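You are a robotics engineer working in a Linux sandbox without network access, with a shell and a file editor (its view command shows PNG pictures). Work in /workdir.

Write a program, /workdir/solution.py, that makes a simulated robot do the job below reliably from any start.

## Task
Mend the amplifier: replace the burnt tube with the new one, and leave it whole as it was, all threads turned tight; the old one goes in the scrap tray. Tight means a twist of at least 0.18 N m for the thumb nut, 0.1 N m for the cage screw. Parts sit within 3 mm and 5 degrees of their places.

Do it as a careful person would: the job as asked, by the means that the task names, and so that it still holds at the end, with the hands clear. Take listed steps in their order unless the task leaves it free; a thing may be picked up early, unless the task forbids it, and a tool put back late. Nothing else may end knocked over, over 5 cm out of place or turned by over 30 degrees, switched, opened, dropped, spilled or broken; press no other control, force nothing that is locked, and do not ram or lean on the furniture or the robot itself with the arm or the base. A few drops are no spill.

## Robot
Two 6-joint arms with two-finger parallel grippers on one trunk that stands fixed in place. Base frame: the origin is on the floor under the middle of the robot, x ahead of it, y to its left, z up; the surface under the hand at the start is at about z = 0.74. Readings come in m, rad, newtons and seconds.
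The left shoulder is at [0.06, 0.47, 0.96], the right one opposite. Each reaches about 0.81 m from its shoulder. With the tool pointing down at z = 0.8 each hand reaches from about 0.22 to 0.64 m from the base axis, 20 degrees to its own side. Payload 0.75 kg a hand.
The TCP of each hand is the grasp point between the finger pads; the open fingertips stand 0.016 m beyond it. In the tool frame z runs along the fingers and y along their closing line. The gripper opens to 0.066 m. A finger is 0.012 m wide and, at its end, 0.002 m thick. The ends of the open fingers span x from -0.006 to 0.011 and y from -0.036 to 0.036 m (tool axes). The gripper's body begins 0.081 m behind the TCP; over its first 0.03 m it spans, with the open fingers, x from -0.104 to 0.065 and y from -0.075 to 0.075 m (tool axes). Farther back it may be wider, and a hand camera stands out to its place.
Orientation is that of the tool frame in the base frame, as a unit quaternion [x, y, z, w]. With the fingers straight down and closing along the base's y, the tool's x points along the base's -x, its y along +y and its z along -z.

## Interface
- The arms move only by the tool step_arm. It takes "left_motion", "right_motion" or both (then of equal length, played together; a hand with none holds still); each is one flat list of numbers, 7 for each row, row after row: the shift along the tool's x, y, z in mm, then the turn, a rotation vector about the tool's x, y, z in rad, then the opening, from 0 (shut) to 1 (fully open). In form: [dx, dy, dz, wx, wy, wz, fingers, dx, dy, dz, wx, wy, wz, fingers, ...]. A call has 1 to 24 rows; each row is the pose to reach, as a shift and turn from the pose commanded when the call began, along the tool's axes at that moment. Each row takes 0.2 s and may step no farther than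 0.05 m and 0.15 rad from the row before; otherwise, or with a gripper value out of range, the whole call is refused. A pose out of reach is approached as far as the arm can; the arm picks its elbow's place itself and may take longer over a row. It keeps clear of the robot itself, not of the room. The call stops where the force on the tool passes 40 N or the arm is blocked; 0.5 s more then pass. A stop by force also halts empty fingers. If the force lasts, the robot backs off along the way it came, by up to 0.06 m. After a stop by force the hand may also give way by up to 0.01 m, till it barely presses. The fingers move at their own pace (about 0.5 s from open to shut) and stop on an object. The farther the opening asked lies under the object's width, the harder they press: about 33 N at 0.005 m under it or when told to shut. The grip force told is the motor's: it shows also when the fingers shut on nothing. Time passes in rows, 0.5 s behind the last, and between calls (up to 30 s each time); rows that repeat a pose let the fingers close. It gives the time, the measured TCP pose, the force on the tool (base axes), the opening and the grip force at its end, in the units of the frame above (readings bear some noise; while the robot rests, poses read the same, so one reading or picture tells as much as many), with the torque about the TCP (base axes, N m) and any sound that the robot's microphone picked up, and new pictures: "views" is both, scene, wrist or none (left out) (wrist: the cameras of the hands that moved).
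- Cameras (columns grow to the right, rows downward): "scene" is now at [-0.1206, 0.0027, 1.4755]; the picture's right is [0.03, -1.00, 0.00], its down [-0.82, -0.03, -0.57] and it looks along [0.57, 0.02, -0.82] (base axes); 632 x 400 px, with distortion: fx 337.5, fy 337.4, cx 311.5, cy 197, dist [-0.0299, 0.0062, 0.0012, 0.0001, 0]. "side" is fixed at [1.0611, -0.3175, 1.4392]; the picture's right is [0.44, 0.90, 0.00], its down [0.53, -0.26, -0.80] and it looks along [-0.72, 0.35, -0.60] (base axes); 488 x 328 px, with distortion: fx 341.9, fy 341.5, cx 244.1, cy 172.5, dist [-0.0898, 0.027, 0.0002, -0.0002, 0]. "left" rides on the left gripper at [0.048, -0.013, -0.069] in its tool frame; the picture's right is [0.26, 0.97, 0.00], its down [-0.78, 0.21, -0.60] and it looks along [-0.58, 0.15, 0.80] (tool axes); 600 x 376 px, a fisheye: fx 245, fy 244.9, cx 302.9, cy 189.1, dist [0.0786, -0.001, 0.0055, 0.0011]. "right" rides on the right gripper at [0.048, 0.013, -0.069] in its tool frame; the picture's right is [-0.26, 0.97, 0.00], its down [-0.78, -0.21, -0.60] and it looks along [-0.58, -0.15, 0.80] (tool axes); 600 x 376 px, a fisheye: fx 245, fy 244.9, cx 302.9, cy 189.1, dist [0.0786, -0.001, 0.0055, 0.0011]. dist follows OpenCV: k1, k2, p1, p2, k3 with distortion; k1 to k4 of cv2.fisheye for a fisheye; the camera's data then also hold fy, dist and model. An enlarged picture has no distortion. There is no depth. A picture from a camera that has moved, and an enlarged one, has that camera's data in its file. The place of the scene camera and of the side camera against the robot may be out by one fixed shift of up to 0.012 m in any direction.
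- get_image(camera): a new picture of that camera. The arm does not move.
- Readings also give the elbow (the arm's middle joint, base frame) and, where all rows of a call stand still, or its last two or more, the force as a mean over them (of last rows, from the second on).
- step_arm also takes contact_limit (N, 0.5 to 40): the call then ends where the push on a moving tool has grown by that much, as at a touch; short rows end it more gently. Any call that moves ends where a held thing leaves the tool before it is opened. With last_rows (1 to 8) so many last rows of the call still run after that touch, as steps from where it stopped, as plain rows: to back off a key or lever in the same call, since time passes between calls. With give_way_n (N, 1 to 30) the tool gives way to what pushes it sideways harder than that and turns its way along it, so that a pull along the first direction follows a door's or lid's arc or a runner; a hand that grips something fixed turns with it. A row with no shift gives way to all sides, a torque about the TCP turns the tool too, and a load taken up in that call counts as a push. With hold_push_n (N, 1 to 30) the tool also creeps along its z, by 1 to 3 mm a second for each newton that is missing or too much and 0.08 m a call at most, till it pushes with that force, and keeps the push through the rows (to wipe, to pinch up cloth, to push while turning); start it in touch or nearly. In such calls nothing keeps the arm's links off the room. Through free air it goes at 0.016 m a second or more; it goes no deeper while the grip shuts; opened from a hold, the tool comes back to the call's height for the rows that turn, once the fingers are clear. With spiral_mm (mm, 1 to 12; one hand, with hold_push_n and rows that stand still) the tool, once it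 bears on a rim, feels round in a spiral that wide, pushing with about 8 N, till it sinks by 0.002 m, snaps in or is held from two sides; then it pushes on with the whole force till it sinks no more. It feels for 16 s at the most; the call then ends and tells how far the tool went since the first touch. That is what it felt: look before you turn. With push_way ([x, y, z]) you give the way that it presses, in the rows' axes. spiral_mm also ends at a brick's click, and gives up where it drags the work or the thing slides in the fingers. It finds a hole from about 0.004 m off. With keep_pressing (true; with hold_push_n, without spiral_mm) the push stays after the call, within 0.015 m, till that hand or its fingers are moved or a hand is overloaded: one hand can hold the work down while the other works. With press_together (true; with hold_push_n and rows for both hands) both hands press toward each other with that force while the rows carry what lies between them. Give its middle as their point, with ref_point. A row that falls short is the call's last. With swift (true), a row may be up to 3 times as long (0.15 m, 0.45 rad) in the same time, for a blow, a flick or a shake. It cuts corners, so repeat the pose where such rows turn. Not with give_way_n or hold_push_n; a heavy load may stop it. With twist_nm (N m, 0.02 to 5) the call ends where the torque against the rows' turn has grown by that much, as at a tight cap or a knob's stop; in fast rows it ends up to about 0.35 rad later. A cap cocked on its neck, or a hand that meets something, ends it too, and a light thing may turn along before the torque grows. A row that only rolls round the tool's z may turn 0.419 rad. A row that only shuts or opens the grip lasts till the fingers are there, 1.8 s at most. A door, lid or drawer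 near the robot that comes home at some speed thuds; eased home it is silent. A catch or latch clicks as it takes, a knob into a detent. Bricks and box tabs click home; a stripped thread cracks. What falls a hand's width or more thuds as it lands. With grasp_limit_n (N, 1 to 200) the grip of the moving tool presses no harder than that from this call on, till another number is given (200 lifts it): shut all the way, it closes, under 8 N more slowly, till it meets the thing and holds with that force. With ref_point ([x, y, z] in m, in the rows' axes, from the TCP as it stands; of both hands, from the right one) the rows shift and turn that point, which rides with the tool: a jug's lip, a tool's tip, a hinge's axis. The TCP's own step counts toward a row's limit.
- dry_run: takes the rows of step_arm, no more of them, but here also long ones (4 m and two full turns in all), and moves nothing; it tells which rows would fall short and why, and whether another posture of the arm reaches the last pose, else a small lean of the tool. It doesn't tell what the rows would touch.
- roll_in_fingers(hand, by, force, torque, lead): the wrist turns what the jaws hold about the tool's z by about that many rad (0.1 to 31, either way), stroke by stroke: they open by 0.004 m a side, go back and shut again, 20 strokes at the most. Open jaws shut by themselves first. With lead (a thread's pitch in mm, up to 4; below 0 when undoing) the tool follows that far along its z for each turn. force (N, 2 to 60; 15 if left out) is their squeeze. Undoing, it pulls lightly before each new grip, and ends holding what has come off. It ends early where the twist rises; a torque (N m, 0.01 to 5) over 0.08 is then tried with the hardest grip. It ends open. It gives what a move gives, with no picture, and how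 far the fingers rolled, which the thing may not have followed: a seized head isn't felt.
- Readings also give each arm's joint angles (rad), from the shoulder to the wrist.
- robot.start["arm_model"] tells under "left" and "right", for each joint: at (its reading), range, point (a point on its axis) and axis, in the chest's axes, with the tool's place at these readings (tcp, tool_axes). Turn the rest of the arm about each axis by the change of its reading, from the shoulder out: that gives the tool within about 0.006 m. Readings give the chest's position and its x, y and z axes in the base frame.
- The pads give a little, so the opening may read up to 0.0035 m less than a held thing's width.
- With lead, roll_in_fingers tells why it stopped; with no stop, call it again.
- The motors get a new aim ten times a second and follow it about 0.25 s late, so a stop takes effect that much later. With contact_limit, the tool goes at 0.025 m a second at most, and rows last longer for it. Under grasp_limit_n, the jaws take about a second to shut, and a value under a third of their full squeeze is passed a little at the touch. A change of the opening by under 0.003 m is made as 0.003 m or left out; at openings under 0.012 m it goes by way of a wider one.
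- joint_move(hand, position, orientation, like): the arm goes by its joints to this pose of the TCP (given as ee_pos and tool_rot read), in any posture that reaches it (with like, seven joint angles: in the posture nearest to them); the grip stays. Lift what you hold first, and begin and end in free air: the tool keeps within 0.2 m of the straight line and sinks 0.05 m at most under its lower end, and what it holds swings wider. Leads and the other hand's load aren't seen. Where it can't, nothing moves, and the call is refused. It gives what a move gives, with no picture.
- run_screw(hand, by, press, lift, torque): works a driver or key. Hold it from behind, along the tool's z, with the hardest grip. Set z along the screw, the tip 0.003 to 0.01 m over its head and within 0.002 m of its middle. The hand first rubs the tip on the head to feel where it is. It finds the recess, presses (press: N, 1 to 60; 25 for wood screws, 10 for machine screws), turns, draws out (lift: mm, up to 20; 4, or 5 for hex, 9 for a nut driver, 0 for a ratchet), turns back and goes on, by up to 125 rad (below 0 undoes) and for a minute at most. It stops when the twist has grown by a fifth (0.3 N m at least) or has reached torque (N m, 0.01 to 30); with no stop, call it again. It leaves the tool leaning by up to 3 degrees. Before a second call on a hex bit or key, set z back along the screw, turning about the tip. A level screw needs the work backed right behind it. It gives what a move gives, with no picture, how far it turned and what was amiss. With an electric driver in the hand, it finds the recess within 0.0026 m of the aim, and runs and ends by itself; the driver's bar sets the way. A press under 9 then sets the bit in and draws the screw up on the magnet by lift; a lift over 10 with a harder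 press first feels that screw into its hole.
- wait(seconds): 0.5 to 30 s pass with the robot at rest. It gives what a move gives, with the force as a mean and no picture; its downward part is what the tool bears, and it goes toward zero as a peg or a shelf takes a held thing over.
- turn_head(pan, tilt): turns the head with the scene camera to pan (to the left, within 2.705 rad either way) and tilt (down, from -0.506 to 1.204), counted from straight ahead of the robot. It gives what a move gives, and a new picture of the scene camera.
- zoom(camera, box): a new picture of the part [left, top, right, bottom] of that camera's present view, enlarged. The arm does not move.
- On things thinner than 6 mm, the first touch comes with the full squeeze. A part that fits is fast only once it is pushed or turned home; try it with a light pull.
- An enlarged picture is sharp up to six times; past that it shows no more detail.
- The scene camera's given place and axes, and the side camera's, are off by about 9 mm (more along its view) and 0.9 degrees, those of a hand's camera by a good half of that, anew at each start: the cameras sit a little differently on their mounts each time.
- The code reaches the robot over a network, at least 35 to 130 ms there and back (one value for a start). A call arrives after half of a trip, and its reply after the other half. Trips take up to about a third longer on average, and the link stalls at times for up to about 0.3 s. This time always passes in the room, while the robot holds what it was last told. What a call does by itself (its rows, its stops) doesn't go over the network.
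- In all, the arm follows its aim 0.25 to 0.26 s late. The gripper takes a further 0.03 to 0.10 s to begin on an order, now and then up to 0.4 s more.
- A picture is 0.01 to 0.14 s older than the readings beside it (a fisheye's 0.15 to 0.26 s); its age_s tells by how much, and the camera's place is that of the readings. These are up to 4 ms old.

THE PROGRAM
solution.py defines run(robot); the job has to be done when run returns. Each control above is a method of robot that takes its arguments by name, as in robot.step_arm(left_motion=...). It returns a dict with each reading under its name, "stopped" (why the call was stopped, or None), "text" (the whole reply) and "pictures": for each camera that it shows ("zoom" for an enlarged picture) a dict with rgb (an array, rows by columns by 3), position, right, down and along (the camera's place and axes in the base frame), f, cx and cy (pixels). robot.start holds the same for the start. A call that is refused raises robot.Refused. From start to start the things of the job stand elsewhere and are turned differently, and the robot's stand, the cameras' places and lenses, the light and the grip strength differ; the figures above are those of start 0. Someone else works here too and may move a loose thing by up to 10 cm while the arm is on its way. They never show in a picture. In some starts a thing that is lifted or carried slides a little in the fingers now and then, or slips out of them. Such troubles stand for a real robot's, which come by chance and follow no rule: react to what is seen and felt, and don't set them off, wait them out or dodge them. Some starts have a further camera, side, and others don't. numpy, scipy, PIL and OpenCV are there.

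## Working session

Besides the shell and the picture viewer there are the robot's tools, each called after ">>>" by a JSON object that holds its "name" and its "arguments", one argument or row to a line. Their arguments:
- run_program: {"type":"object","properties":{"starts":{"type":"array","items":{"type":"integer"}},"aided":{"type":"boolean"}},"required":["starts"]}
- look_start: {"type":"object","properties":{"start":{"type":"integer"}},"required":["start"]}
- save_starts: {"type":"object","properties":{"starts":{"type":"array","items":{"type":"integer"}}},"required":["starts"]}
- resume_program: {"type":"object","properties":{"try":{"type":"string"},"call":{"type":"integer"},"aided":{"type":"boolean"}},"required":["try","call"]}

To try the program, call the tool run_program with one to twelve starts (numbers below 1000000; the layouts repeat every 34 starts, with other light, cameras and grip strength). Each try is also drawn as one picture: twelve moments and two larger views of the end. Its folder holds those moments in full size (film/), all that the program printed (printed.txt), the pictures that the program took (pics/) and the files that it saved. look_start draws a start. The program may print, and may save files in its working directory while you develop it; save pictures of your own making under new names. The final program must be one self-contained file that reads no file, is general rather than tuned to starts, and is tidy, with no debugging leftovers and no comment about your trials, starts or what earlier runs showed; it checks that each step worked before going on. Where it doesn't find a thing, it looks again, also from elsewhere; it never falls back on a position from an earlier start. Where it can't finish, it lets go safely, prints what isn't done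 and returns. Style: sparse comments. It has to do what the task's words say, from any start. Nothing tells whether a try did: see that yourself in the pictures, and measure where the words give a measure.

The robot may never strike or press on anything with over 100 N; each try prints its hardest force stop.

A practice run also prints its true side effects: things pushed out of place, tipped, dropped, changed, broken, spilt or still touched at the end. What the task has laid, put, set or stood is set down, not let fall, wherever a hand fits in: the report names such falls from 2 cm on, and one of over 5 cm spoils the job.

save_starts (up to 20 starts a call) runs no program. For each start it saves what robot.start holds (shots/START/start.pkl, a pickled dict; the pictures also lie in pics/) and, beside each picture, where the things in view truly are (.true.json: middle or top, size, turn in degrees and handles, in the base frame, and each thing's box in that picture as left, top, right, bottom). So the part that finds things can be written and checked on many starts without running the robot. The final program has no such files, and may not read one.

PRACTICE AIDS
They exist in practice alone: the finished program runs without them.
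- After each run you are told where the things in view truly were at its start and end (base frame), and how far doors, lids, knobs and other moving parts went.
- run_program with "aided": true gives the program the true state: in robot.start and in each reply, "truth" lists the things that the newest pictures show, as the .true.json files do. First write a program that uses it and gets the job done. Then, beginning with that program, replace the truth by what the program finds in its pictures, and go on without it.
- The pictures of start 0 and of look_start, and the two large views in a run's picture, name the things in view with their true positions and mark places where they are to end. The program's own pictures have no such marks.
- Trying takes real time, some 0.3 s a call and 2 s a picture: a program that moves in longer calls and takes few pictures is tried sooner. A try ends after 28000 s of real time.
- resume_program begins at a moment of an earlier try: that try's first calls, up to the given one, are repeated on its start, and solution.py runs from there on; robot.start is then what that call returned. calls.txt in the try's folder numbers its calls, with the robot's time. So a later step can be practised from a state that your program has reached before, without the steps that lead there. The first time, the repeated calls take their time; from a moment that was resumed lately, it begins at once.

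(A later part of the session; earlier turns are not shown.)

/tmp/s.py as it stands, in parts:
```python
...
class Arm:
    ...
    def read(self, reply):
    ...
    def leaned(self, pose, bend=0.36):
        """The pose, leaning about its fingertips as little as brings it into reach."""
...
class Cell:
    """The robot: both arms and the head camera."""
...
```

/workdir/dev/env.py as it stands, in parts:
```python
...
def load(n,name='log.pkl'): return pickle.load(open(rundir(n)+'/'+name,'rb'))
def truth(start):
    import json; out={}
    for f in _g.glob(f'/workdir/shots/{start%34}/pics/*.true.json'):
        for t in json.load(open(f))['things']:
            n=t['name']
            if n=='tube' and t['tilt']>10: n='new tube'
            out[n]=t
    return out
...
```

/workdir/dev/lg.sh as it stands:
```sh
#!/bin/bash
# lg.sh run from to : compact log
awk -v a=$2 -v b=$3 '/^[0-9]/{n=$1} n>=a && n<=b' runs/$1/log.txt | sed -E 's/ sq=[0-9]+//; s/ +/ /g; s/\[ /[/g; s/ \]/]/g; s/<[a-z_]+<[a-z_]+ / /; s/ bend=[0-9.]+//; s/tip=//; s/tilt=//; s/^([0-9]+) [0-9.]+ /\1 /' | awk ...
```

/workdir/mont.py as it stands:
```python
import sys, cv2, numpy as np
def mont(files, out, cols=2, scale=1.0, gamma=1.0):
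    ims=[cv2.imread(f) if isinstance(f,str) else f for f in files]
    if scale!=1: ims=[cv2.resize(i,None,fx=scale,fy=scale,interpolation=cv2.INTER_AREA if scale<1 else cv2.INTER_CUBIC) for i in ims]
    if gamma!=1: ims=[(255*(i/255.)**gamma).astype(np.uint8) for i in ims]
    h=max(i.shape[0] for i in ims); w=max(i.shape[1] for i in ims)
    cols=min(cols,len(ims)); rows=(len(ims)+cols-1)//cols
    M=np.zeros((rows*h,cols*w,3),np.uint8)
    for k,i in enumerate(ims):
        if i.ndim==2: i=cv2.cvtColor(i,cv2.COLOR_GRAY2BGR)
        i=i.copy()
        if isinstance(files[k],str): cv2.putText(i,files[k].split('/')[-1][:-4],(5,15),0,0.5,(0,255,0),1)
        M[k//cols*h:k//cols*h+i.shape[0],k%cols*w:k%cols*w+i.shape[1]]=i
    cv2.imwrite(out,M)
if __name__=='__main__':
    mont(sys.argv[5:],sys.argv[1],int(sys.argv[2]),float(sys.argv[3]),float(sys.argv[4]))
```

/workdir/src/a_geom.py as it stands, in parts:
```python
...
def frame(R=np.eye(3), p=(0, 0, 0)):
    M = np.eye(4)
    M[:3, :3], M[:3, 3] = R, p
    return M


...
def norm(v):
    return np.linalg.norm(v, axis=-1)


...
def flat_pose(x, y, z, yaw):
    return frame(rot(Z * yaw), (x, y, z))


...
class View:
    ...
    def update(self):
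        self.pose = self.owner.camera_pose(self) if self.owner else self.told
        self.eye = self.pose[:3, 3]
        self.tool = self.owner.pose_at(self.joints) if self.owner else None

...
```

```bash
cd /workdir; ls -d runs/06[6-9]* runs/07*; for d in runs/06[6-9]* runs/070*; do echo == $d; cut -c1-200 $d/printed.txt | head -30; done; cat solution.py
```

```text
runs/066_start218
runs/067_start218
runs/068_start218
runs/069_start218
runs/070_start218
runs/071_start218
== runs/066_start218
restored /workdir/runs/065_start218/ck_279.2_u1.pkl
0 [-0.3173 19.5705] [ 0.5667  0.3596  1.4172  0.3766  1.1854 -1.0826] [ 0.2757 -0.0327  0.0999]
1 [-0.3389 32.1994] [ 0.4664  0.3876  1.6275  0.7299  0.9373 -1.4467] [ 0.2886 -0.0233  0.0325]
endview ok t=291 n=9 real=9
== runs/067_start218
restored /workdir/runs/065_start218/ck_279.2_u1.pkl
off ok t=327 n=24 real=42
  seen False [ -6.8  -4.9 141.7] [-0.1 -0.1 -0.1]  [([0.452, 0.054, 1.015], -90.0, 0), ([0.452, 0.16, 1.058], 44.0, 0), ([0.451, -0.053, 1.058], 39.0, 0)]
  seen True [-4.8 -0.6 38.5] [-0.6 -0.3 -0.5]  [([0.454, 0.058, 0.912], -90.0, 1), ([0.454, 0.165, 0.954], 44.0, 1), ([0.453, -0.049, 0.955], 39.0, 1)]
  seen True [-0.2  0.1 20. ] [-0.1  0.1  0.3]  [([0.459, 0.06, 0.893], -90.0, 0), ([0.458, 0.166, 0.935], 45.0, 0), ([0.459, -0.047, 0.936], 40.0, 0)]
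  seen True [-0.3  0.7 16.5] [-0.3 -0.3 -0.2]  [([0.459, 0.06, 0.889], -90.0, 1), ([0.459, 0.167, 0.932], 45.0, 1), ([0.458, -0.047, 0.933], 39.0, 1)]
  seen True [-0.1  0.4 17.4] [ 0.  -0.1 -0.1]  [([0.459, 0.06, 0.89], -90.0, 0), ([0.459, 0.167, 0.933], 45.0, 0), ([0.459, -0.047, 0.933], 39.0, 0)]
  seen True [0.8 0.  0.2] [-0.   0.7  0.1]  [([0.46, 0.059, 0.873], -90.0, 0), ([0.458, 0.171, 0.923], 37.0, 43), ([0.459, -0.048, 0.922], 39.0, 0)]
end [([0.459, 0.06, 0.873], -90.0, 0), ([0.458, 0.171, 0.923], 37.0, 46), ([0.459, -0.048, 0.922], 39.0, 0)]
on ok t=394 n=76 real=111
== runs/068_start218
restored /workdir/runs/065_start218/ck_279.2_u1.pkl
up [([0.46, 0.058, 0.91], -90.0, 0), ([0.46, 0.166, 0.952], 45.0, 0), ([0.461, -0.05, 0.954], 31.0, 0)]
3 [array([ 0.3, -0.2, -1. ]), array([ 0.7, -0.2, -0.8])] [-0.05 -0.04  0.12]
6 [array([ 0.3, -0. , -4.9]), array([ 0.8, -0. , -4.7])] [-0.06 -0.12  0.14]
9 [array([ 0.1,  1.2, -7.1]), array([ 0.2,  1.2, -7.1])] [-0.01 -0.16  0.02]
12 [array([ 0.1,  0.2, -9.1]), array([ 0.1,  0.2, -9.3])] [ 0.04 -0.03 -0.  ]
18 [array([  1. ,   0.2, -16.9]), array([  0.6,   0.2, -16.6])] [-0.09  0.22 -0.11]
3 [array([ 0.5,  0.8, -2.4]), array([ 0.3,  0.8, -2.2])] [-0.05 -0.07 -0.04]
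6 [array([ 0.8,  0.1, -4.8]), array([ 1. ,  0.1, -5.1])] [ 0.09 -0.18  0.07]
9 [array([ 0.1,  0.8, -7.4]), array([ 1.7,  0.8, -7.4])] [-0.   -0.06  0.43]
12 [array([  0.8,   0.4, -12.8]), array([  0.6,   0.4, -13.7])] [ 0.25 -0.12 -0.04]
18 [array([ -0.6,   1.1, -11.2]), array([ -1.2,   1.1, -11.8])] [ 0.15  0.05 -0.16]
end [([0.459, 0.06, 0.899], -90.0, 1), ([0.46, 0.169, 0.941], 45.0, 1), ([0.46, -0.047, 0.944], 30.0, 1)]
test ok t=358 n=48 real=68
== runs/069_start218
restored /workdir/runs/065_start218/ck_279.2_u1.pkl
off ok t=327 n=24 real=35
hover 0 0 [ 0.1 -0.  20.7] [([1, 0, 20], 0), ([0, -1, 19], 0), ([1, 1, 20], 0)]
   [ 0.7  0.3 11.8] [([1, 0, 12], 0), ([1, -1, 11], 0), ([1, 1, 12], 0)]
   [ 0.2  0.5 10. ] [([1, 0, 10], 0), ([1, -1, 9], 0), ([0, 1, 10], 0)]
   [0.1 0.5 6.2] [([1, 0, 6], 0), ([0, 0, 6], 0), ([0, 0, 6], 0)]
hover 0.0015 0 [-0.9 -3.9 14.8] [([1, -5, 14], 2), ([0, -5, 12], 2), ([2, -5, 17], 2)]
   [-0.8 -0.9  8.2] [([0, -1, 8], 1), ([1, 0, 9], 1), ([0, -1, 9], 17)]
   [-0.2 -0.4  6.3] [([0, -1, 6], 1), ([0, 0, 7], 1), ([0, 0, 9], 23)]
   [-0.3 -0.6  5.3] [([0, -1, 5], 1), ([0, 0, 6], 0), ([0, 0, 9], 26)]
   [-0.2 -0.7  2.8] [([0, -1, 2], 1), ([0, 0, 6], 0), ([0, 1, 8], 35)]
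   [-0.2 -0.6  1.4] [([0, -1, 1], 1), ([0, 0, 6], 0), ([1, 2, 8], 46)]
hover -0.0015 0 [-0.1  0.9 16. ] [([0, 0, 15], 1), ([2, 1, 13], 1), ([1, -1, 18], 1)]
   [ 0.5  3.7 12. ] [([1, 5, 12], 2), ([1, 4, 15], 2), ([3, 3, 10], 2)]
   [ 0.6  3.6 11.8] [([1, 4, 12], 2), ([1, 4, 15], 2), ([3, 3, 10], 2)]
   [ 0.7  3.5 11.7] [([1, 4, 12], 2), ([1, 4, 15], 2), ([3, 3, 10], 3)]
   [ 1.5  2.7 11. ] [([2, 4, 11], 1), ([1, 4, 15], 2), ([3, 3, 10], 0)]
   [ 1.9  2.7 10.3] [([2, 3, 10], 1), ([2, 3, 12], 1), ([3, 3, 10], 0)]
   [1.9 2.1 7.2] [([2, 1, 7], 0), ([2, 2, 10], 6), ([1, 1, 10], 20)]
   [1.5 1.4 3.5] [([1, 0, 3], 1), ([1, -1, 9], 37), ([0, -1, 9], 40)]
hover 0 0.0018 [-3.1 -2.3 21.8] [([-3, -3, 21], 1), ([-3, -4, 21], 1), ([-1, -2, 21], 1)]
   [-1.3  2.3 12.7] [([-1, 3, 13], 1), ([0, 1, 15], 1), ([0, 3, 10], 1)]
   [-1.4  2.4 11.4] [([-1, 3, 11], 1), ([0, 1, 14], 1), ([0, 1, 10], 12)]
   [-0.4  2.  11. ] [([0, 3, 11], 1), ([1, 0, 13], 1), ([0, 1, 9], 12)]
   [-0.2  1.6 10. ] [([0, 2, 10], 1), ([1, 0, 12], 1), ([0, 0, 9], 11)]
   [0.1 1.9 8.7] [([0, 2, 9], 1), ([1, 0, 10], 1), ([0, 1, 9], 11)]
   [-0.2  1.5  5.5] [([0, 0, 5], 0), ([0, 0, 6], 0), ([0, 0, 6], 0)]
FAILED Lost('something has slipped out of the left hand') t=452 n=139 ['on:22', 'hover:238', 'place_logged:37', 'place:228', 'drive:277', 'play:362']
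== runs/070_start218
restored /workdir/runs/065_start218/ck_279.2_u1.pkl
before [([0, 0, 0], 0), ([0, 0, 6], 0), ([0, 0, 6], 0)]
off ok t=327 n=27 real=38
up [([-5, -3, 40], 1), ([-6, -3, 39], 1), ([-5, -2, 41], 1)]
down False [([2, 0, 7], 1), ([0, 0, 6], 0), ([5, 0, 10], 0)]
up [([1, 1, 7], 1), ([0, 0, 6], 0), ([3, 0, 10], 6)]
FAILED Trouble('stopped in row 4 (left hand): the force on the tool passed its limit at 40 N (the readings are from after the stop)') t=396 n=73 ['on:18', 'cage_on:420', 'seat:13', 'seat_cage:400', 'h
exec(open('/workdir/dev/drv.py').read())
def tr(job,tag):
    r=job.cell.call('get_image',camera='scene'); T=[t for t in r.get('truth') or [] if t['name'] in ('cage screw',) and t['centre'][1]>0.06]
    print(tag,[((np.array(t['centre'])*1000-[459,168,916]).round().astype(int).tolist(),t['tilt']) for t in T]); return T[0] if T else None
def test(job):
    arm=job.left; th=job.thread_of(0); seat=th.seat.copy(); print(seat); tr(job,'start')
    for k,az in enumerate((0.3,2.0,3.5,5.0,1.0,4.2)):
        th.take(0.0); P=arm.pose
        arm.go(moved(P,Z*0.005),step=0.002,hold=1)
        arm.go(moved(arm.pose,level(az)*0.003),step=0.002,hold=1)
        arm.set_grip(0.04); arm.go(moved(arm.pose,Z*0.012),hold=2)
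        t=tr(job,f'leaned {k}')
        if t['tilt']<20: continue
        arm.travel(arm.over(seat+Z*0.026,0.0),0,hold=1); keep(f'l{k}',job.cell.zoom(arm,seat+Z*0.004,0.02))
        job.cell.call('wait',seconds=8); t=tr(job,'   later')
        v=np.array(t['centre'][:2])-[0.459,0.168]; way=level(heading(v))
        pose=min((spun(th.pose(0,0),s*way) for s in (1,-1)),key=lambda M:abs(arm.need(M)[5]))
        roll=arm.need(pose)[5]; pose=th.pose(roll,0.003)@shift(-0.0015,0,0)
        arm.set_grip(0.036); arm.hover(pose,0.012); arm.lower(pose)
        tr(job,f'   down {(gap(pose,arm.pose)[:3]*1000).round(1)}')
        for w in np.arange(0.03,0.0125,-0.004): arm.set_grip(w)
        tr(job,f'   w={arm.width*1000:.1f}')
        arm.set_grip(0); tr(job,f'   w={arm.width*1000:.1f}')
        arm.set_grip(th.opening); t=tr(job,'   open')
        if t['tilt']>20: break
    pickle.dump(seat,open('seat.pkl','wb'))
def run(robot): stages(robot,[test])
```

```bash
cd /workdir; cat > dev/t_lean.py <<'E'
exec(open('/workdir/dev/env.py').read())
class R: pass
seen=set()
for n in range(34):
    r=R(); r.start=pickle.load(open(f'/workdir/shots/{n}/start.pkl','rb')); cell=Cell(r); T=truth(n)
    c=T['cage']; x,y=c['centre'][:2]; yaw=c['yaw']
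    key=(round(x,2),round(y,2),round(yaw))
    if key in seen: print(n,end=' '); continue
    seen.add(key); amp=flat_pose(x,y,0.92,np.radians(yaw)); out=[]
    for p in POSTS:
        s=(amp@p)[:3,3]
        out.append([round(float(np.degrees(np.arcsin(norm(a.leaned(frame(DOWN,s+Z*0.004+TIPS),0.36)[:2,2]))))) for a in cell.arms])
    print('\n',n,key,out,end=' ')
E
python dev/t_lean.py
```

```text
Traceback (most recent call last):
  File "/workdir/dev/t_lean.py", line 6, in <module>
    c=T['cage']; x,y=c['centre'][:2]; yaw=c['yaw']
      ~^^^^^^^^
KeyError: 'cage'
```

```bash
cd /workdir; python - <<'E'
exec(open('/workdir/dev/env.py').read())
print({k:(v['centre'],v.get('size')) for k,v in truth(0).items()})
E
sed -i "s/c=T\['cage'\]/c=next(v for k,v in T.items() if 'cage' in k and 'screw' not in k)/" dev/t_lean.py; python dev/t_lean.py
```

```text
 0 (0.41, 0.11, -90) [[0, 57], [4, 5]] 
 1 (0.36, -0.04, -90) [[0, 12], [31, 0]] 
 2 (0.41, 0.01, -90) [[0, 30], [25, 0]] 
 3 (0.36, 0.06, -90) [[0, 35], [8, 0]] 
 4 (0.35, 0.15, -45) [[0, 44], [0, 24]] 5 6 7 8 9 10 
 11 (0.41, -0.04, -90) [[0, 19], [37, 0]] 12 13 
 14 (0.46, 0.06, -90) [[0, 50], [22, 3]] 
 15 (0.46, 0.11, -90) [[0, 57], [12, 13]] 16 17 18 19 20 21 22 23 24 25 26 27 28 29 30 31 32 33 Traceback (most recent call last):
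  File "<stdin>", line 2, in <module>
KeyError: 'centre'
```

```bash
cd /workdir; cat runs/065_start201/printed.txt | cut -c1-220; grep -n "=====" runs/065_start201/log.txt; ls runs/065_start201; grep wait runs/065_start201/calls.txt | head -20
```

```text
take the retainer bar off: there is no room for the retainer bar
   at call 217 ('Trouble', ['take_off:207', 'park:174', 'parking:153'])
take the retainer bar off: there is no room for the retainer bar
   at call 219 ('Trouble', ['take_off:207', 'park:174', 'parking:153'])
take the retainer bar off: there is no room for the retainer bar
   at call 221 ('Trouble', ['take_off:207', 'park:174', 'parking:153'])
take the retainer bar off: there is no room for the retainer bar
   at call 222 ('Trouble', ['take_off:207', 'park:174', 'parking:153'])
take the retainer bar off: there is no room for the retainer bar
   at call 223 ('Trouble', ['take_off:207', 'park:174', 'parking:153'])
GAVE UP at baroff
empty: there is no room for the retainer bar
   at call 224 ('Trouble', ['empty_hands:811', 'park:174', 'parking:153'])
empty: there is no room for the retainer bar
   at call 225 ('Trouble', ['empty_hands:811', 'park:174', 'parking:153'])
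empty: there is no room for the retainer bar
   at call 226 ('Trouble', ['empty_hands:811', 'park:174', 'parking:153'])
empty: there is no room for the retainer bar
   at call 227 ('Trouble', ['empty_hands:811', 'park:174', 'parking:153'])
empty: there is no room for the retainer bar
   at call 228 ('Trouble', ['empty_hands:811', 'park:174', 'parking:153'])
['nutoff@207'] t=496 n=230 real=564 cpu=75
1:# ===== cal
65:# ===== amp
69:# ===== u0
137:# ===== u1
201:# ===== cageoff
225:# ===== nutoff
292:# ===== baroff
calls.txt
ck_179.6_u0.pkl
ck_275.9_u1.pkl
ck_310.9_cageoff.pkl
ck_417.4_nutoff.pkl
ck_74.6_cal.pkl
ck_77.5_amp.pkl
f
film
film.png
fits.pkl
log.txt
pics
printed.txt
shots.pkl
solution.py
47 74.6 s wait
48 77.5 s wait
95 179.6 s wait
140 275.9 s wait
158 310.9 s wait
207 417.4 s wait
```

```bash
cd /workdir; dev/lg.sh 065_start201 125 160 | cut -c1-190; rm -f v/a.png; python - <<'E'
exec(open('/workdir/dev/env.py').read())
fs=sorted(_g.glob('runs/065_start201/film/*')); print(fs)
E
```

```text
125 l roll n=15 [424.7 79.5 919.3] [-0. -0.3] q6=2.886 w=9.6 F=[-9.3 8.6 2.6] 
126 l set_grip n=1 [424.8 79.4 919.1] [-0. -0.3] q6=2.900 w=19.5 F=[2. -2.5 4.9] 
127 l place n=21 [425.4 79.7 919.9] [0.3 -0.1] q6=-2.899 w=19.5 F=[3.1 -4. 6.1]  miss [-0.8 -0.1 -1.1] bias [0.8 0.1 -1.5]
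128 l set_grip n=1 [424.9 78.9 919.2] [0. -0.3] q6=-2.902 w=9.6 F=[-14.6 14.4 0.6] 
129 l roll n=15 [425.1 79.1 919.7] [0. -0.4] q6=2.890 w=9.6 F=[-5.7 5.1 5.3] 
130 l set_grip n=1 [425.7 79.8 918.] [-0. -0.1] q6=2.900 w=19.5 F=[1.7 -2.2 4.2] 
131 l place n=21 [424.7 79.8 919.5] [0.1 -0.2] q6=-2.902 w=19.5 F=[1.9 -4. 6.2]  miss [-0.1 -0.1 -0.4] bias [0.7 0. -1.7]
132 l set_grip n=1 [424.3 79.2 919.2] [-0. -0.3] q6=-2.902 w=9.6 F=[-7.7 7.6 1.9] 
133 l roll n=15 [424.8 79.4 919.7] [0. -0.4] q6=2.885 w=9.6 F=[8.4 -10.7 12.8] 
134 l set_grip n=1 [424.7 79.5 919.8] [0. -0.4] q6=2.893 w=19.5 F=[1.8 -1.5 0.7] 
135 l place n=21 [425.2 79.9 918.3] [0.1 -0.1] q6=-2.902 w=19.5 F=[4.3 -5.3 5.3]  miss [-0.6 -0.3 1.] bias [0.5 -0.1 -1.1]
136 l set_grip n=1 [424.4 79.1 917.3] [-0. -0.2] q6=-2.902 w=9.6 F=[-4.6 2.4 3.1] 
137 l roll n=14 [425.4 79.6 917.8] [0. -0.3] q6=2.561 w=9.6 F=[0.8 -3.3 6.6] 
138 l set_grip n=1 [425.3 79.6 917.9] [0. -0.3] q6=2.567 w=19.5 F=[2.6 -1.4 1.4] 
139 l go n=3 [424.6 80.6 942.9] [0.6 -0.8] q6=2.570 w=19.5 F=[-1.1 -1.1 -8.4] 
140 wait 
# ===== cageoff
141 r go n=1 [299.8 -379.9 1044.3] [0.1 0.1] q6=-0.145 w=66.0 F=[8.8 5.2 5.9] 
142 zoom zoom 
# fit14 cage_frame_shape v=1 at [355.8 166.5 917.9] moved [6.7 10.9 0.] [0. 0. 0.] merit 0.45
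# fit15 cage_front_shape v=1 at [350.6 171.7 918.2] moved [-5.2 5.2 0.3] [0.1 0.1 -0.] merit 0.35
# fit16 cage_front_shape v=1 at [362.7 152.3 928.2] moved [-3.8 -3.5 10.] [-0.3 0.2 -1.4] merit 0.54
143 l set_grip n=1 [425.5 79.6 947.] [1.1 -1.4] q6=2.570 w=37.5 F=[4.3 -4.8 -5.2] 
144 l go n=24 [349.2 155.9 977.6] [1. -1.] q6=-0.011 w=37.5 F=[13. -13.9 3.8] 
145 l go n=1 [349.3 155.2 966.4] [1.2 -1.3] q6=-0.020 w=37.5 F=[0.8 -1.6 5.5] 
146 l place n=6 [348.2 155.7 951.2] [0.7 -0.6] q6=-0.014 w=37.5 F=[0.9 -2.4 6.7]  miss [0.9 -0.1 0.5] bias [0.5 -0. 0.2]
147 l lower n=6 [348.3 155.8 926.1] [0. 0.1] q6=-0.012 w=37.5 F=[1. -2.2 6.7] 
148 l set_grip n=1 [348.3 155.8 925.8] [-0.1 -0.] q6=-0.015 w=13.6 F=[0.1 -1.3 8.1] 
149 l go n=6 [348.1 156.3 940.3] [-0.3 0.2] q6=-0.014 w=13.6 F=[1.2 -1. -14.8] 
150 l go n=12 [345.3 154.6 1070.5] [-0.1 0.1] q6=-0.003 w=13.6 F=[-11.1 15.6 -16.] 
151 dry_run allowed every row is in reach
152 l go n=13 [352.3 413.1 1069.3] [-0.2 0.1] q6=-0.644 w=13.6 F=[13.9 -4.2 2.4] 
153 l go n=24 [353.8 584.3 906.5] [-0.1 -0.1] q6=0.741 w=13.6 F=[0.7 2.2 2.7] 
154 l place n=6 [354.9 584.2 888.9] [0.1 -0.2] q6=0.738 w=13.6 F=[2.9 0.1 2.8]  miss [-0.3 0.5 1.] bias [-0.1 0.2 0.5]
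155 l lower n=9 [358.8 584.5 874.3] [1.2 -0.2] q6=0.730 w=13.6 F=[4.5 0.3 21.5] 
156 l set_grip n=1 [358.6 584.4 874.5] [1.2 -0.2] q6=0.730 w=29.8 F=[4.7 2.2 2.4] 
157 l go n=4 [358.1 584.6 912.8] [1.6 0.1] q6=0.734 w=29.8 F=[0.4 -0.8 -10.2] 
158 wait 
# ===== nutoff
159 l set_grip n=1 [358.5 585.3 913.8] [1.6 0.2] q6=0.734 w=44.6 F=[2.5 1. -8.3] 
160 l go n=21 [330.9 172.8 920.6] [-0.3 0.2] q6=2.100 w=44.6 F=[2.8 -1.5 6.] 
['runs/065_start201/film/00_0s.png', 'runs/065_start201/film/01_26s.png', 'runs/065_start201/film/02_50s.png', 'runs/065_start201/film/03_86s.png', 'runs/065_start201/film/04_111s.png', 'runs/065_start201/film/05_138s.png', 'runs/065_start201/film/06_176s.png', 'runs/065_start201/film/07_210s.png', 'runs/065_start201/film/08_268s.png', 'runs/065_start201/film/09_337s.png', 'runs/065_start201/film/10_403s.png', 'runs/065_start201/film/11_496s.png']
```

View /workdir/runs/065_start201/film.png

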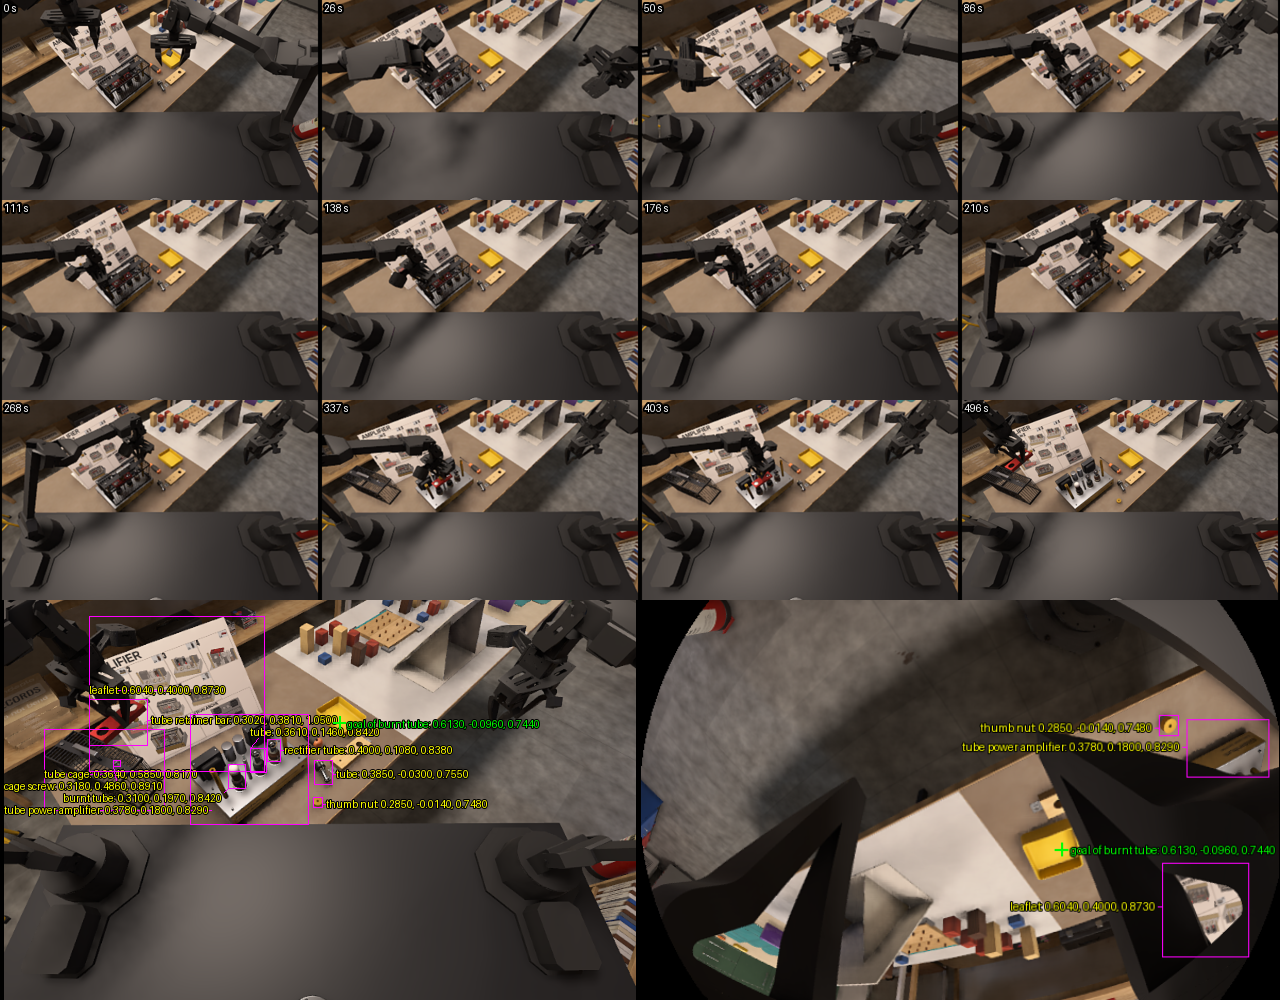

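```bash
cd /workdir; rm -f v/a.png; python - <<'E'
exec(open('/workdir/dev/env.py').read())
ims=[cv2.imread(f) for f in ['runs/065_start201/film/09_337s.png','runs/065_start201/film/11_496s.png']]
print(ims[0].shape)
out=[(255*(cv2.resize(i[110:230,30:170],None,fx=4.5,fy=4.5,interpolation=cv2.INTER_CUBIC)/255.)**0.55).astype(np.uint8) for i in ims]
cv2.imwrite('v/a.png',np.hstack(out))
E
ls runs/065_start201/pics | tail -12; sed -n 140,160p runs/065_start201/calls.txt | cut -c1-100 | head -3
```

```text
(400, 640, 3)
171_zoom.json
171_zoom.png
192_zoom.json
192_zoom.png
195_zoom.json
195_zoom.png
197_zoom.json
197_zoom.png
233_zoom.json
233_zoom.png
251_zoom.json
251_zoom.png
140 275.9 s wait
141 276.7 s step_arm
142 276.8 s zoom
```

View /workdir/v/a.png

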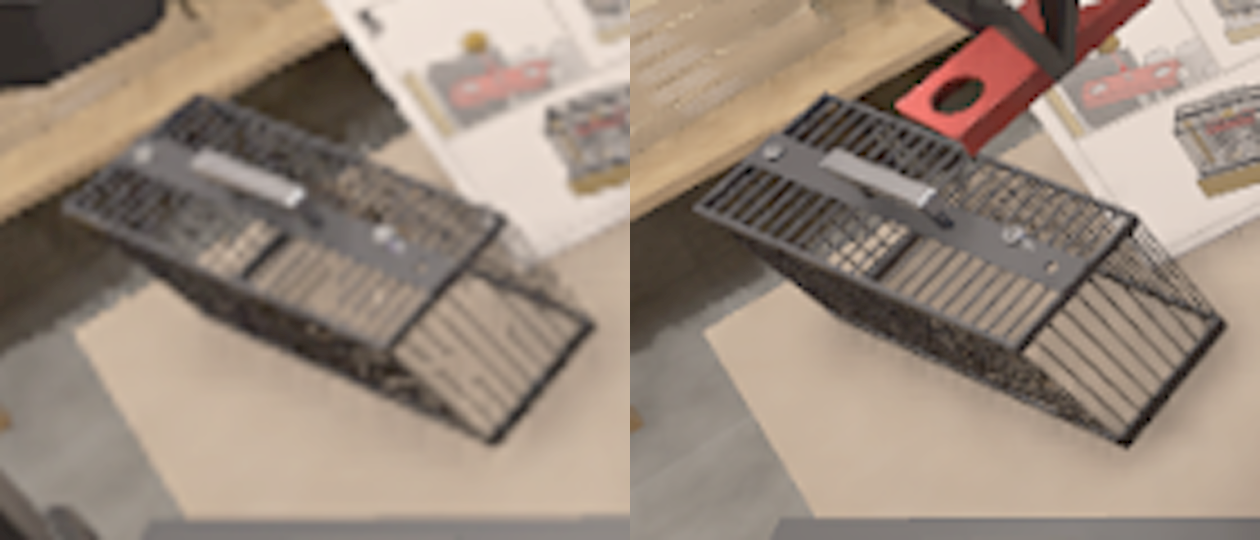

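```bash
cd /workdir; cat > solution.py <<'E'
def run(robot):
    for cam in ('scene','left'):
        r=robot.get_image(camera=cam)
        print([(t['name'],t['centre'],t['yaw'],t['tilt']) for t in r['truth'] if 'cage' in t['name']])
    robot.wait(seconds=2)
    r=robot.get_image(camera='scene')
    print([(t['name'],t['centre'],t['yaw'],t['tilt']) for t in r['truth'] if 'cage' in t['name']])
E
```

```text
(no output)
```

>>> {"name": "resume_program", "arguments": {
  "try": "065_start201",
  "call": 150,
  "aided": true
}}

```text
start 201: the program ran to its end; ended at 297 s after 4 calls; force stops 0; side effects: pa cage is still touched; picture: runs/072_start201/film.png
truly, at the start (base frame, m): tube retainer bar middle [0.336, 0.172, 0.879], turned -45.0 degrees; tube cage middle [0.353, 0.155, 0.873], turned -45.0 degrees; rectifier tube middle [0.4, 0.108, 0.838], turned -45.0 degrees; tube middle [0.361, 0.146, 0.842], turned -45.0 degrees; tube middle [0.385, -0.03, 0.755], turned -86.0 degrees; thumb nut middle [0.336, 0.172, 0.893], turned -45.0 degrees; cage screw middle [0.276, 0.231, 0.916], turned -45.0 degrees; burnt tube middle [0.31, 0.197, 0.842], turned -45.0 degrees; scrap top [0.613, -0.096, 0.744], turned 130.0 degrees; tube power amplifier middle [0.378, 0.18, 0.829], turned -45.0 degrees; cross screwdriver middle [0.562, 0.045, 0.755], turned 43.0 degrees
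truly, at the end (base frame, m): tube retainer bar middle [0.336, 0.172, 0.879], turned -45.0 degrees; tube cage middle [0.35, 0.154, 1.018], turned -45.0 degrees; rectifier tube middle [0.4, 0.108, 0.838], turned -45.0 degrees; tube middle [0.361, 0.146, 0.842], turned -45.0 degrees; tube middle [0.385, -0.03, 0.755], turned -86.0 degrees; thumb nut middle [0.336, 0.172, 0.893], turned -45.0 degrees; cage screw middle [0.274, 0.229, 1.061], turned 91.0 degrees; cage screw middle [0.427, 0.077, 1.062], turned 88.0 degrees; burnt tube middle [0.31, 0.197, 0.842], turned -45.0 degrees; scrap top [0.613, -0.096, 0.744], turned 130.0 degrees; tube power amplifier middle [0.378, 0.18, 0.829], turned -45.0 degrees; leaflet middle [0.588, 0.344, 0.873], turned -41.0 degrees; cross screwdriver middle [0.562, 0.045, 0.755], turned 43.0 degrees
[('tube cage', [0.35, 0.154, 1.018], -45.0, 0), ('cage screw', [0.274, 0.229, 1.06], 91.0, 0)]
[('tube cage', [0.35, 0.154, 1.018], -45.0, 0), ('cage screw', [0.274, 0.229, 1.06], 91.0, 0), ('cage screw', [0.427, 0.077, 1.062], 88.0, 0)]
[('tube cage', [0.35, 0.154, 1.018], -45.0, 0), ('cage screw', [0.274, 0.229, 1.061], 91.0, 0), ('cage screw', [0.427, 0.077, 1.062], 88.0, 0)]
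```

```bash
cd /workdir; sed -n 150,160p runs/065_start201/calls.txt; cat > solution.py <<'E'
def run(robot):
    def show(tag):
        out={}
        for cam in ('scene','left'):
            r=robot.get_image(camera=cam)
            out.update({str(t['centre']):(t['name'],t['yaw'],t['tilt']) for t in r['truth'] if 'cage' in t['name']})
        print(tag,r['clock'],out)
    show('a')
    robot.wait(seconds=2); show('b')
    for k in range(3):
        robot.step_arm(left_motion=[0,0,-5,0,0,0,0,0,0,-10,0,0,0,0]); show(k)
E
```

```text
150 293.7 s step_arm
151 293.8 s dry_run
152 297.0 s step_arm
153 302.4 s step_arm
154 304.2 s step_arm
155 306.6 s step_arm
156 308.5 s step_arm
157 309.9 s step_arm
158 310.9 s wait
159 312.1 s step_arm
160 317.0 s step_arm
```

>>> {"name": "resume_program", "arguments": {
  "try": "065_start201",
  "call": 154,
  "aided": true
}}

```text
start 201: the program crashed; ended at 304 s after 2 calls; force stops 0; side effects: pa cage is still touched; picture: runs/073_start201/film.png
truly, at the start (base frame, m): tube retainer bar middle [0.336, 0.172, 0.879], turned -45.0 degrees; tube cage middle [0.353, 0.155, 0.873], turned -45.0 degrees; rectifier tube middle [0.4, 0.108, 0.838], turned -45.0 degrees; tube middle [0.361, 0.146, 0.842], turned -45.0 degrees; tube middle [0.385, -0.03, 0.755], turned -86.0 degrees; thumb nut middle [0.336, 0.172, 0.893], turned -45.0 degrees; cage screw middle [0.276, 0.231, 0.916], turned -45.0 degrees; burnt tube middle [0.31, 0.197, 0.842], turned -45.0 degrees; scrap top [0.613, -0.096, 0.744], turned 130.0 degrees; tube power amplifier middle [0.378, 0.18, 0.829], turned -45.0 degrees; cross screwdriver middle [0.562, 0.045, 0.755], turned 43.0 degrees
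truly, at the end (base frame, m): tube retainer bar middle [0.336, 0.172, 0.879], turned -45.0 degrees; tube cage middle [0.361, 0.585, 0.829], turned 66.0 degrees; rectifier tube middle [0.4, 0.108, 0.838], turned -45.0 degrees; tube middle [0.361, 0.146, 0.842], turned -45.0 degrees; tube middle [0.385, -0.03, 0.755], turned -86.0 degrees; thumb nut middle [0.336, 0.172, 0.893], turned -45.0 degrees; cage screw middle [0.318, 0.487, 0.872], turned -158.0 degrees; cage screw middle [0.403, 0.686, 0.873], turned -158.0 degrees; burnt tube middle [0.31, 0.197, 0.842], turned -45.0 degrees; scrap top [0.613, -0.096, 0.744], turned 130.0 degrees; leaflet middle [0.604, 0.401, 0.873], turned -55.0 degrees; tube power amplifier middle [0.378, 0.18, 0.829], turned -45.0 degrees
Traceback (most recent call last):
  File "solution.py", line 8, in run
    show('a')
    ~~~~^^^^^
  File "solution.py", line 7, in show
    print(tag,r['clock'],out)
              ~^^^^^^^^^
KeyError: 'clock'
```

```bash
cd /workdir; cat > solution.py <<'E'
def run(robot):
    def show(tag):
        r=robot.get_image(camera='scene')
        print(tag,[(t['centre'],t['yaw'],t['tilt']) for t in r['truth'] if 'cage' in t['name']])
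    show('a')
    for k in range(3):
        robot.wait(seconds=4); show(k)
E
```

```text
(no output)
```

>>> {"name": "resume_program", "arguments": {
  "try": "065_start201",
  "call": 157,
  "aided": true
}}

```text
start 201: the program ran to its end; ended at 324 s after 7 calls; force stops 0; side effects: none; picture: runs/074_start201/film.png
truly, at the start (base frame, m): tube retainer bar middle [0.336, 0.172, 0.879], turned -45.0 degrees; tube cage middle [0.353, 0.155, 0.873], turned -45.0 degrees; rectifier tube middle [0.4, 0.108, 0.838], turned -45.0 degrees; tube middle [0.361, 0.146, 0.842], turned -45.0 degrees; tube middle [0.385, -0.03, 0.755], turned -86.0 degrees; thumb nut middle [0.336, 0.172, 0.893], turned -45.0 degrees; cage screw middle [0.276, 0.231, 0.916], turned -45.0 degrees; burnt tube middle [0.31, 0.197, 0.842], turned -45.0 degrees; scrap top [0.613, -0.096, 0.744], turned 130.0 degrees; tube power amplifier middle [0.378, 0.18, 0.829], turned -45.0 degrees; cross screwdriver middle [0.562, 0.045, 0.755], turned 43.0 degrees
truly, at the end (base frame, m): tube retainer bar middle [0.336, 0.172, 0.879], turned -45.0 degrees; tube cage middle [0.363, 0.585, 0.817], turned 67.0 degrees; rectifier tube middle [0.4, 0.108, 0.838], turned -45.0 degrees; tube middle [0.361, 0.146, 0.842], turned -45.0 degrees; tube middle [0.385, -0.03, 0.755], turned -86.0 degrees; thumb nut middle [0.336, 0.172, 0.893], turned -45.0 degrees; cage screw middle [0.32, 0.487, 0.86], turned -158.0 degrees; cage screw middle [0.406, 0.685, 0.86], turned -156.0 degrees; burnt tube middle [0.31, 0.197, 0.842], turned -45.0 degrees; scrap top [0.613, -0.096, 0.744], turned 130.0 degrees; leaflet middle [0.604, 0.401, 0.873], turned -55.0 degrees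; tube power amplifier middle [0.378, 0.18, 0.829], turned -45.0 degrees
a [([0.363, 0.585, 0.817], 67.0, 0), ([0.32, 0.487, 0.86], -158.0, 0), ([0.406, 0.685, 0.86], -156.0, 0)]
0 [([0.363, 0.585, 0.817], 67.0, 0), ([0.32, 0.487, 0.86], -158.0, 0), ([0.406, 0.685, 0.86], -156.0, 0)]
1 [([0.363, 0.585, 0.817], 67.0, 0), ([0.32, 0.487, 0.86], -158.0, 0), ([0.406, 0.685, 0.86], -156.0, 0)]
2 [([0.363, 0.585, 0.817], 67.0, 0), ([0.32, 0.487, 0.86], -158.0, 0), ([0.406, 0.685, 0.86], -156.0, 0)]
```

>>> {"name": "resume_program", "arguments": {
  "try": "065_start201",
  "call": 160,
  "aided": true
}}

```text
start 201: the program ran to its end; ended at 331 s after 7 calls; force stops 0; side effects: none; picture: runs/075_start201/film.png
truly, at the start (base frame, m): tube retainer bar middle [0.336, 0.172, 0.879], turned -45.0 degrees; tube cage middle [0.353, 0.155, 0.873], turned -45.0 degrees; rectifier tube middle [0.4, 0.108, 0.838], turned -45.0 degrees; tube middle [0.361, 0.146, 0.842], turned -45.0 degrees; tube middle [0.385, -0.03, 0.755], turned -86.0 degrees; thumb nut middle [0.336, 0.172, 0.893], turned -45.0 degrees; cage screw middle [0.276, 0.231, 0.916], turned -45.0 degrees; burnt tube middle [0.31, 0.197, 0.842], turned -45.0 degrees; scrap top [0.613, -0.096, 0.744], turned 130.0 degrees; tube power amplifier middle [0.378, 0.18, 0.829], turned -45.0 degrees; cross screwdriver middle [0.562, 0.045, 0.755], turned 43.0 degrees
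truly, at the end (base frame, m): tube retainer bar middle [0.336, 0.172, 0.879], turned -45.0 degrees; tube cage middle [0.363, 0.585, 0.817], turned 67.0 degrees; rectifier tube middle [0.4, 0.108, 0.838], turned -45.0 degrees; tube middle [0.361, 0.146, 0.842], turned -45.0 degrees; tube middle [0.385, -0.03, 0.755], turned -86.0 degrees; thumb nut middle [0.336, 0.172, 0.893], turned -45.0 degrees; cage screw middle [0.32, 0.487, 0.86], turned -158.0 degrees; cage screw middle [0.406, 0.685, 0.86], turned -156.0 degrees; burnt tube middle [0.31, 0.197, 0.842], turned -45.0 degrees; scrap top [0.613, -0.096, 0.744], turned 130.0 degrees; tube power amplifier middle [0.378, 0.18, 0.829], turned -45.0 degrees; cross screwdriver middle [0.562, 0.045, 0.755], turned 43.0 degrees; leaflet middle [0.604, 0.401, 0.873], turned -55.0 degrees; scrap tray middle [0.613, -0.096, 0.756], turned 130.0 degrees
a [([0.363, 0.585, 0.817], 67.0, 0), ([0.32, 0.487, 0.86], -158.0, 0), ([0.406, 0.685, 0.86], -156.0, 0)]
0 [([0.363, 0.585, 0.817], 67.0, 0), ([0.32, 0.487, 0.86], -158.0, 0), ([0.406, 0.685, 0.86], -156.0, 0)]
1 [([0.363, 0.585, 0.817], 67.0, 0), ([0.32, 0.487, 0.86], -158.0, 0), ([0.406, 0.685, 0.86], -156.0, 0)]
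2 [([0.363, 0.585, 0.817], 67.0, 0), ([0.32, 0.487, 0.86], -158.0, 0), ([0.406, 0.685, 0.86], -156.0, 0)]
```

```bash
cd /workdir; grep -E "^(16[0-9]|17[0-6]) " runs/065_start201/log.txt | cut -c1-150; cat > solution.py <<'E'
def run(robot):
    r=robot.get_image(camera='scene')
    print([(t['centre'],t['yaw'],t['tilt']) for t in r['truth'] if 'cage' in t['name']])
E
ls runs/065_start201/pics | head -40 | tr '\n' ' '
```

```text
160 317.0 l go<travel<look_round n=21 tip=[330.9 172.8 920.6] tilt=[-0.3  0.2] q6=2.100 bend=1.51 w=44.6 sq=0 F=[ 2.8 -1.5  6. ] 
161 317.0 zoom zoom<look_round<lift_nut 
162 319.0 l roll<look_round<lift_nut n=7 tip=[330.7 172.7 919.1] tilt=[-0.3  0.1] q6=-0.002 bend=1.51 w=44.6 sq=0 F=[-3.9  2.   2.4] 
163 319.0 zoom zoom<look_round<lift_nut 
164 321.1 l roll<look_round<lift_nut n=7 tip=[330.6 172.8 918.4] tilt=[-0.3  0.1] q6=-2.100 bend=1.51 w=44.6 sq=0 F=[ 1.9 -2.4  4.8] 
165 321.1 zoom zoom<look_round<lift_nut 
166 322.1 l set_grip<lift_nut<lift n=1 tip=[330.6 172.9 917.9] tilt=[-0.3  0.1] q6=-2.100 bend=1.51 w=34.7 sq=0 F=[ 3.3 -4.6  5.5] 
167 323.9 l place<hover<lift_nut n=6 tip=[330.  173.4 903.1] tilt=[-0.1  0.1] q6=-2.100 bend=1.55 w=34.7 sq=0 F=[ 0.2 -2.5  6.7] 
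168 325.9 l place<take<turn n=7 tip=[330.  173.3 887.2] tilt=[-0.1 -0.1] q6=-2.896 bend=1.58 w=34.7 sq=0 F=[ 1.2 -2.5  5.9] 
169 326.9 l set_grip<take<turn n=1 tip=[329.8 173.2 887. ] tilt=[-0.1 -0.1] q6=-2.896 bend=1.58 w=26.0 sq=33 F=[-5.5  5.   3. ] 
170 330.5 l roll<turn<undo n=15 tip=[330.5 173.8 887.3] tilt=[-0.1 -0. ] q6=2.885 bend=1.57 w=26.0 sq=33 F=[-6.7  6.   4.3] 
171 332.6 l set_grip<take<turn n=1 tip=[330.9 173.4 887.3] tilt=[-0.  -0.2] q6=2.891 bend=1.57 w=35.0 sq=0 F=[ 3.4 -4.2  2.5] 
172 337.4 l place<take<turn n=21 tip=[331.5 173.1 886.4] tilt=[ 0.  -0.1] q6=-2.901 bend=1.57 w=35.0 sq=0 F=[ 0.4 -1.8  7. ] 
173 338.4 l set_grip<take<turn n=1 tip=[331.  172.7 885.9] tilt=[-0.1 -0.1] q6=-2.901 bend=1.57 w=26.0 sq=33 F=[-4.5  4.5  3.2] 
174 342.0 l roll<turn<undo n=15 tip=[331.3 172.9 886.6] tilt=[-0.1 -0.1] q6=2.887 bend=1.57 w=26.0 sq=33 F=[-6.   4.5  6.6] 
175 343.4 l set_grip<take<turn n=1 tip=[331.5 172.4 886.7] tilt=[ 0.  -0.2] q6=2.894 bend=1.57 w=35.0 sq=0 F=[ 3.4 -4.4  2.2] 
176 348.2 l place<take<turn n=21 tip=[330.5 172.8 886.1] tilt=[-0.1 -0. ] q6=-2.901 bend=1.57 w=35.0 sq=0 F=[ 0.3 -2.2  6.4] 
000_left.json 000_left.png 000_right.json 000_right.png 000_scene.json 000_scene.png 000_side.json 000_side.png 006_left.json 006_left.png 007_right.json 007_right.png 009_left.json 009_left.png 011_right.json 011_right.png 013_left.json 013_left.png 014_right.json 014_right.png 017_left.json 017_left.png 018_right.json 018_right.png 020_left.json 020_left.png 021_right.json 021_right.png 024_left.json 024_left.png 025_right.json 025_right.png 027_left.json 027_left.png 028_right.json 028_right.png 032_left.json 032_left.png 033_right.json 033_right.png 
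```

>>> {"name": "resume_program", "arguments": {
  "try": "065_start201",
  "call": 168,
  "aided": true
}}

```text
start 201: the program ran to its end; ended at 326 s after 1 calls; force stops 0; side effects: none; picture: runs/076_start201/film.png
truly, at the start (base frame, m): tube retainer bar middle [0.336, 0.172, 0.879], turned -45.0 degrees; tube cage middle [0.353, 0.155, 0.873], turned -45.0 degrees; rectifier tube middle [0.4, 0.108, 0.838], turned -45.0 degrees; tube middle [0.361, 0.146, 0.842], turned -45.0 degrees; tube middle [0.385, -0.03, 0.755], turned -86.0 degrees; thumb nut middle [0.336, 0.172, 0.893], turned -45.0 degrees; cage screw middle [0.276, 0.231, 0.916], turned -45.0 degrees; burnt tube middle [0.31, 0.197, 0.842], turned -45.0 degrees; scrap top [0.613, -0.096, 0.744], turned 130.0 degrees; tube power amplifier middle [0.378, 0.18, 0.829], turned -45.0 degrees; cross screwdriver middle [0.562, 0.045, 0.755], turned 43.0 degrees
truly, at the end (base frame, m): tube retainer bar middle [0.336, 0.172, 0.879], turned -45.0 degrees; tube cage middle [0.363, 0.585, 0.817], turned 67.0 degrees; rectifier tube middle [0.4, 0.108, 0.838], turned -45.0 degrees; tube middle [0.361, 0.146, 0.842], turned -45.0 degrees; tube middle [0.385, -0.03, 0.755], turned -86.0 degrees; thumb nut middle [0.336, 0.172, 0.893], turned -45.0 degrees; cage screw middle [0.32, 0.487, 0.86], turned -158.0 degrees; cage screw middle [0.406, 0.685, 0.86], turned -156.0 degrees; burnt tube middle [0.31, 0.197, 0.842], turned -45.0 degrees; scrap top [0.613, -0.096, 0.744], turned 130.0 degrees; tube power amplifier middle [0.378, 0.18, 0.829], turned -45.0 degrees; cross screwdriver middle [0.562, 0.045, 0.755], turned 43.0 degrees; leaflet middle [0.604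, 0.401, 0.873], turned -55.0 degrees; scrap tray middle [0.613, -0.096, 0.756], turned 130.0 degrees
[([0.363, 0.585, 0.817], 67.0, 0), ([0.32, 0.487, 0.86], -158.0, 0), ([0.406, 0.685, 0.86], -156.0, 0)]
```

```bash
cd /workdir; cat > solution.py <<'E'
def run(robot):
    r=robot.get_image(camera='scene')
    print([(t['centre'],t['yaw'],t['tilt']) for t in r['truth'] if 'cage' in t['name']])
    for k in range(3):
        robot.wait(seconds=5)
        r=robot.get_image(camera='scene')
        print([(t['centre'],t['yaw'],t['tilt']) for t in r['truth'] if 'cage' in t['name']])
E
rm -f v/a.png; python - <<'E'
import cv2,numpy as np
ims=[cv2.imread(f) for f in ['runs/065_start201/film/09_337s.png','runs/065_start201/film/10_403s.png']]
import glob
ims.append(cv2.imread(sorted(glob.glob('runs/076_start201/film/*'))[-1]))
out=[(255*(cv2.resize(i[130:200,70:150],None,fx=5.3,fy=5.3,interpolation=cv2.INTER_CUBIC)/255.)**0.55).astype(np.uint8) for i in ims]
cv2.imwrite('v/a.png',np.hstack(out))
E
```

```text
(no output)
```

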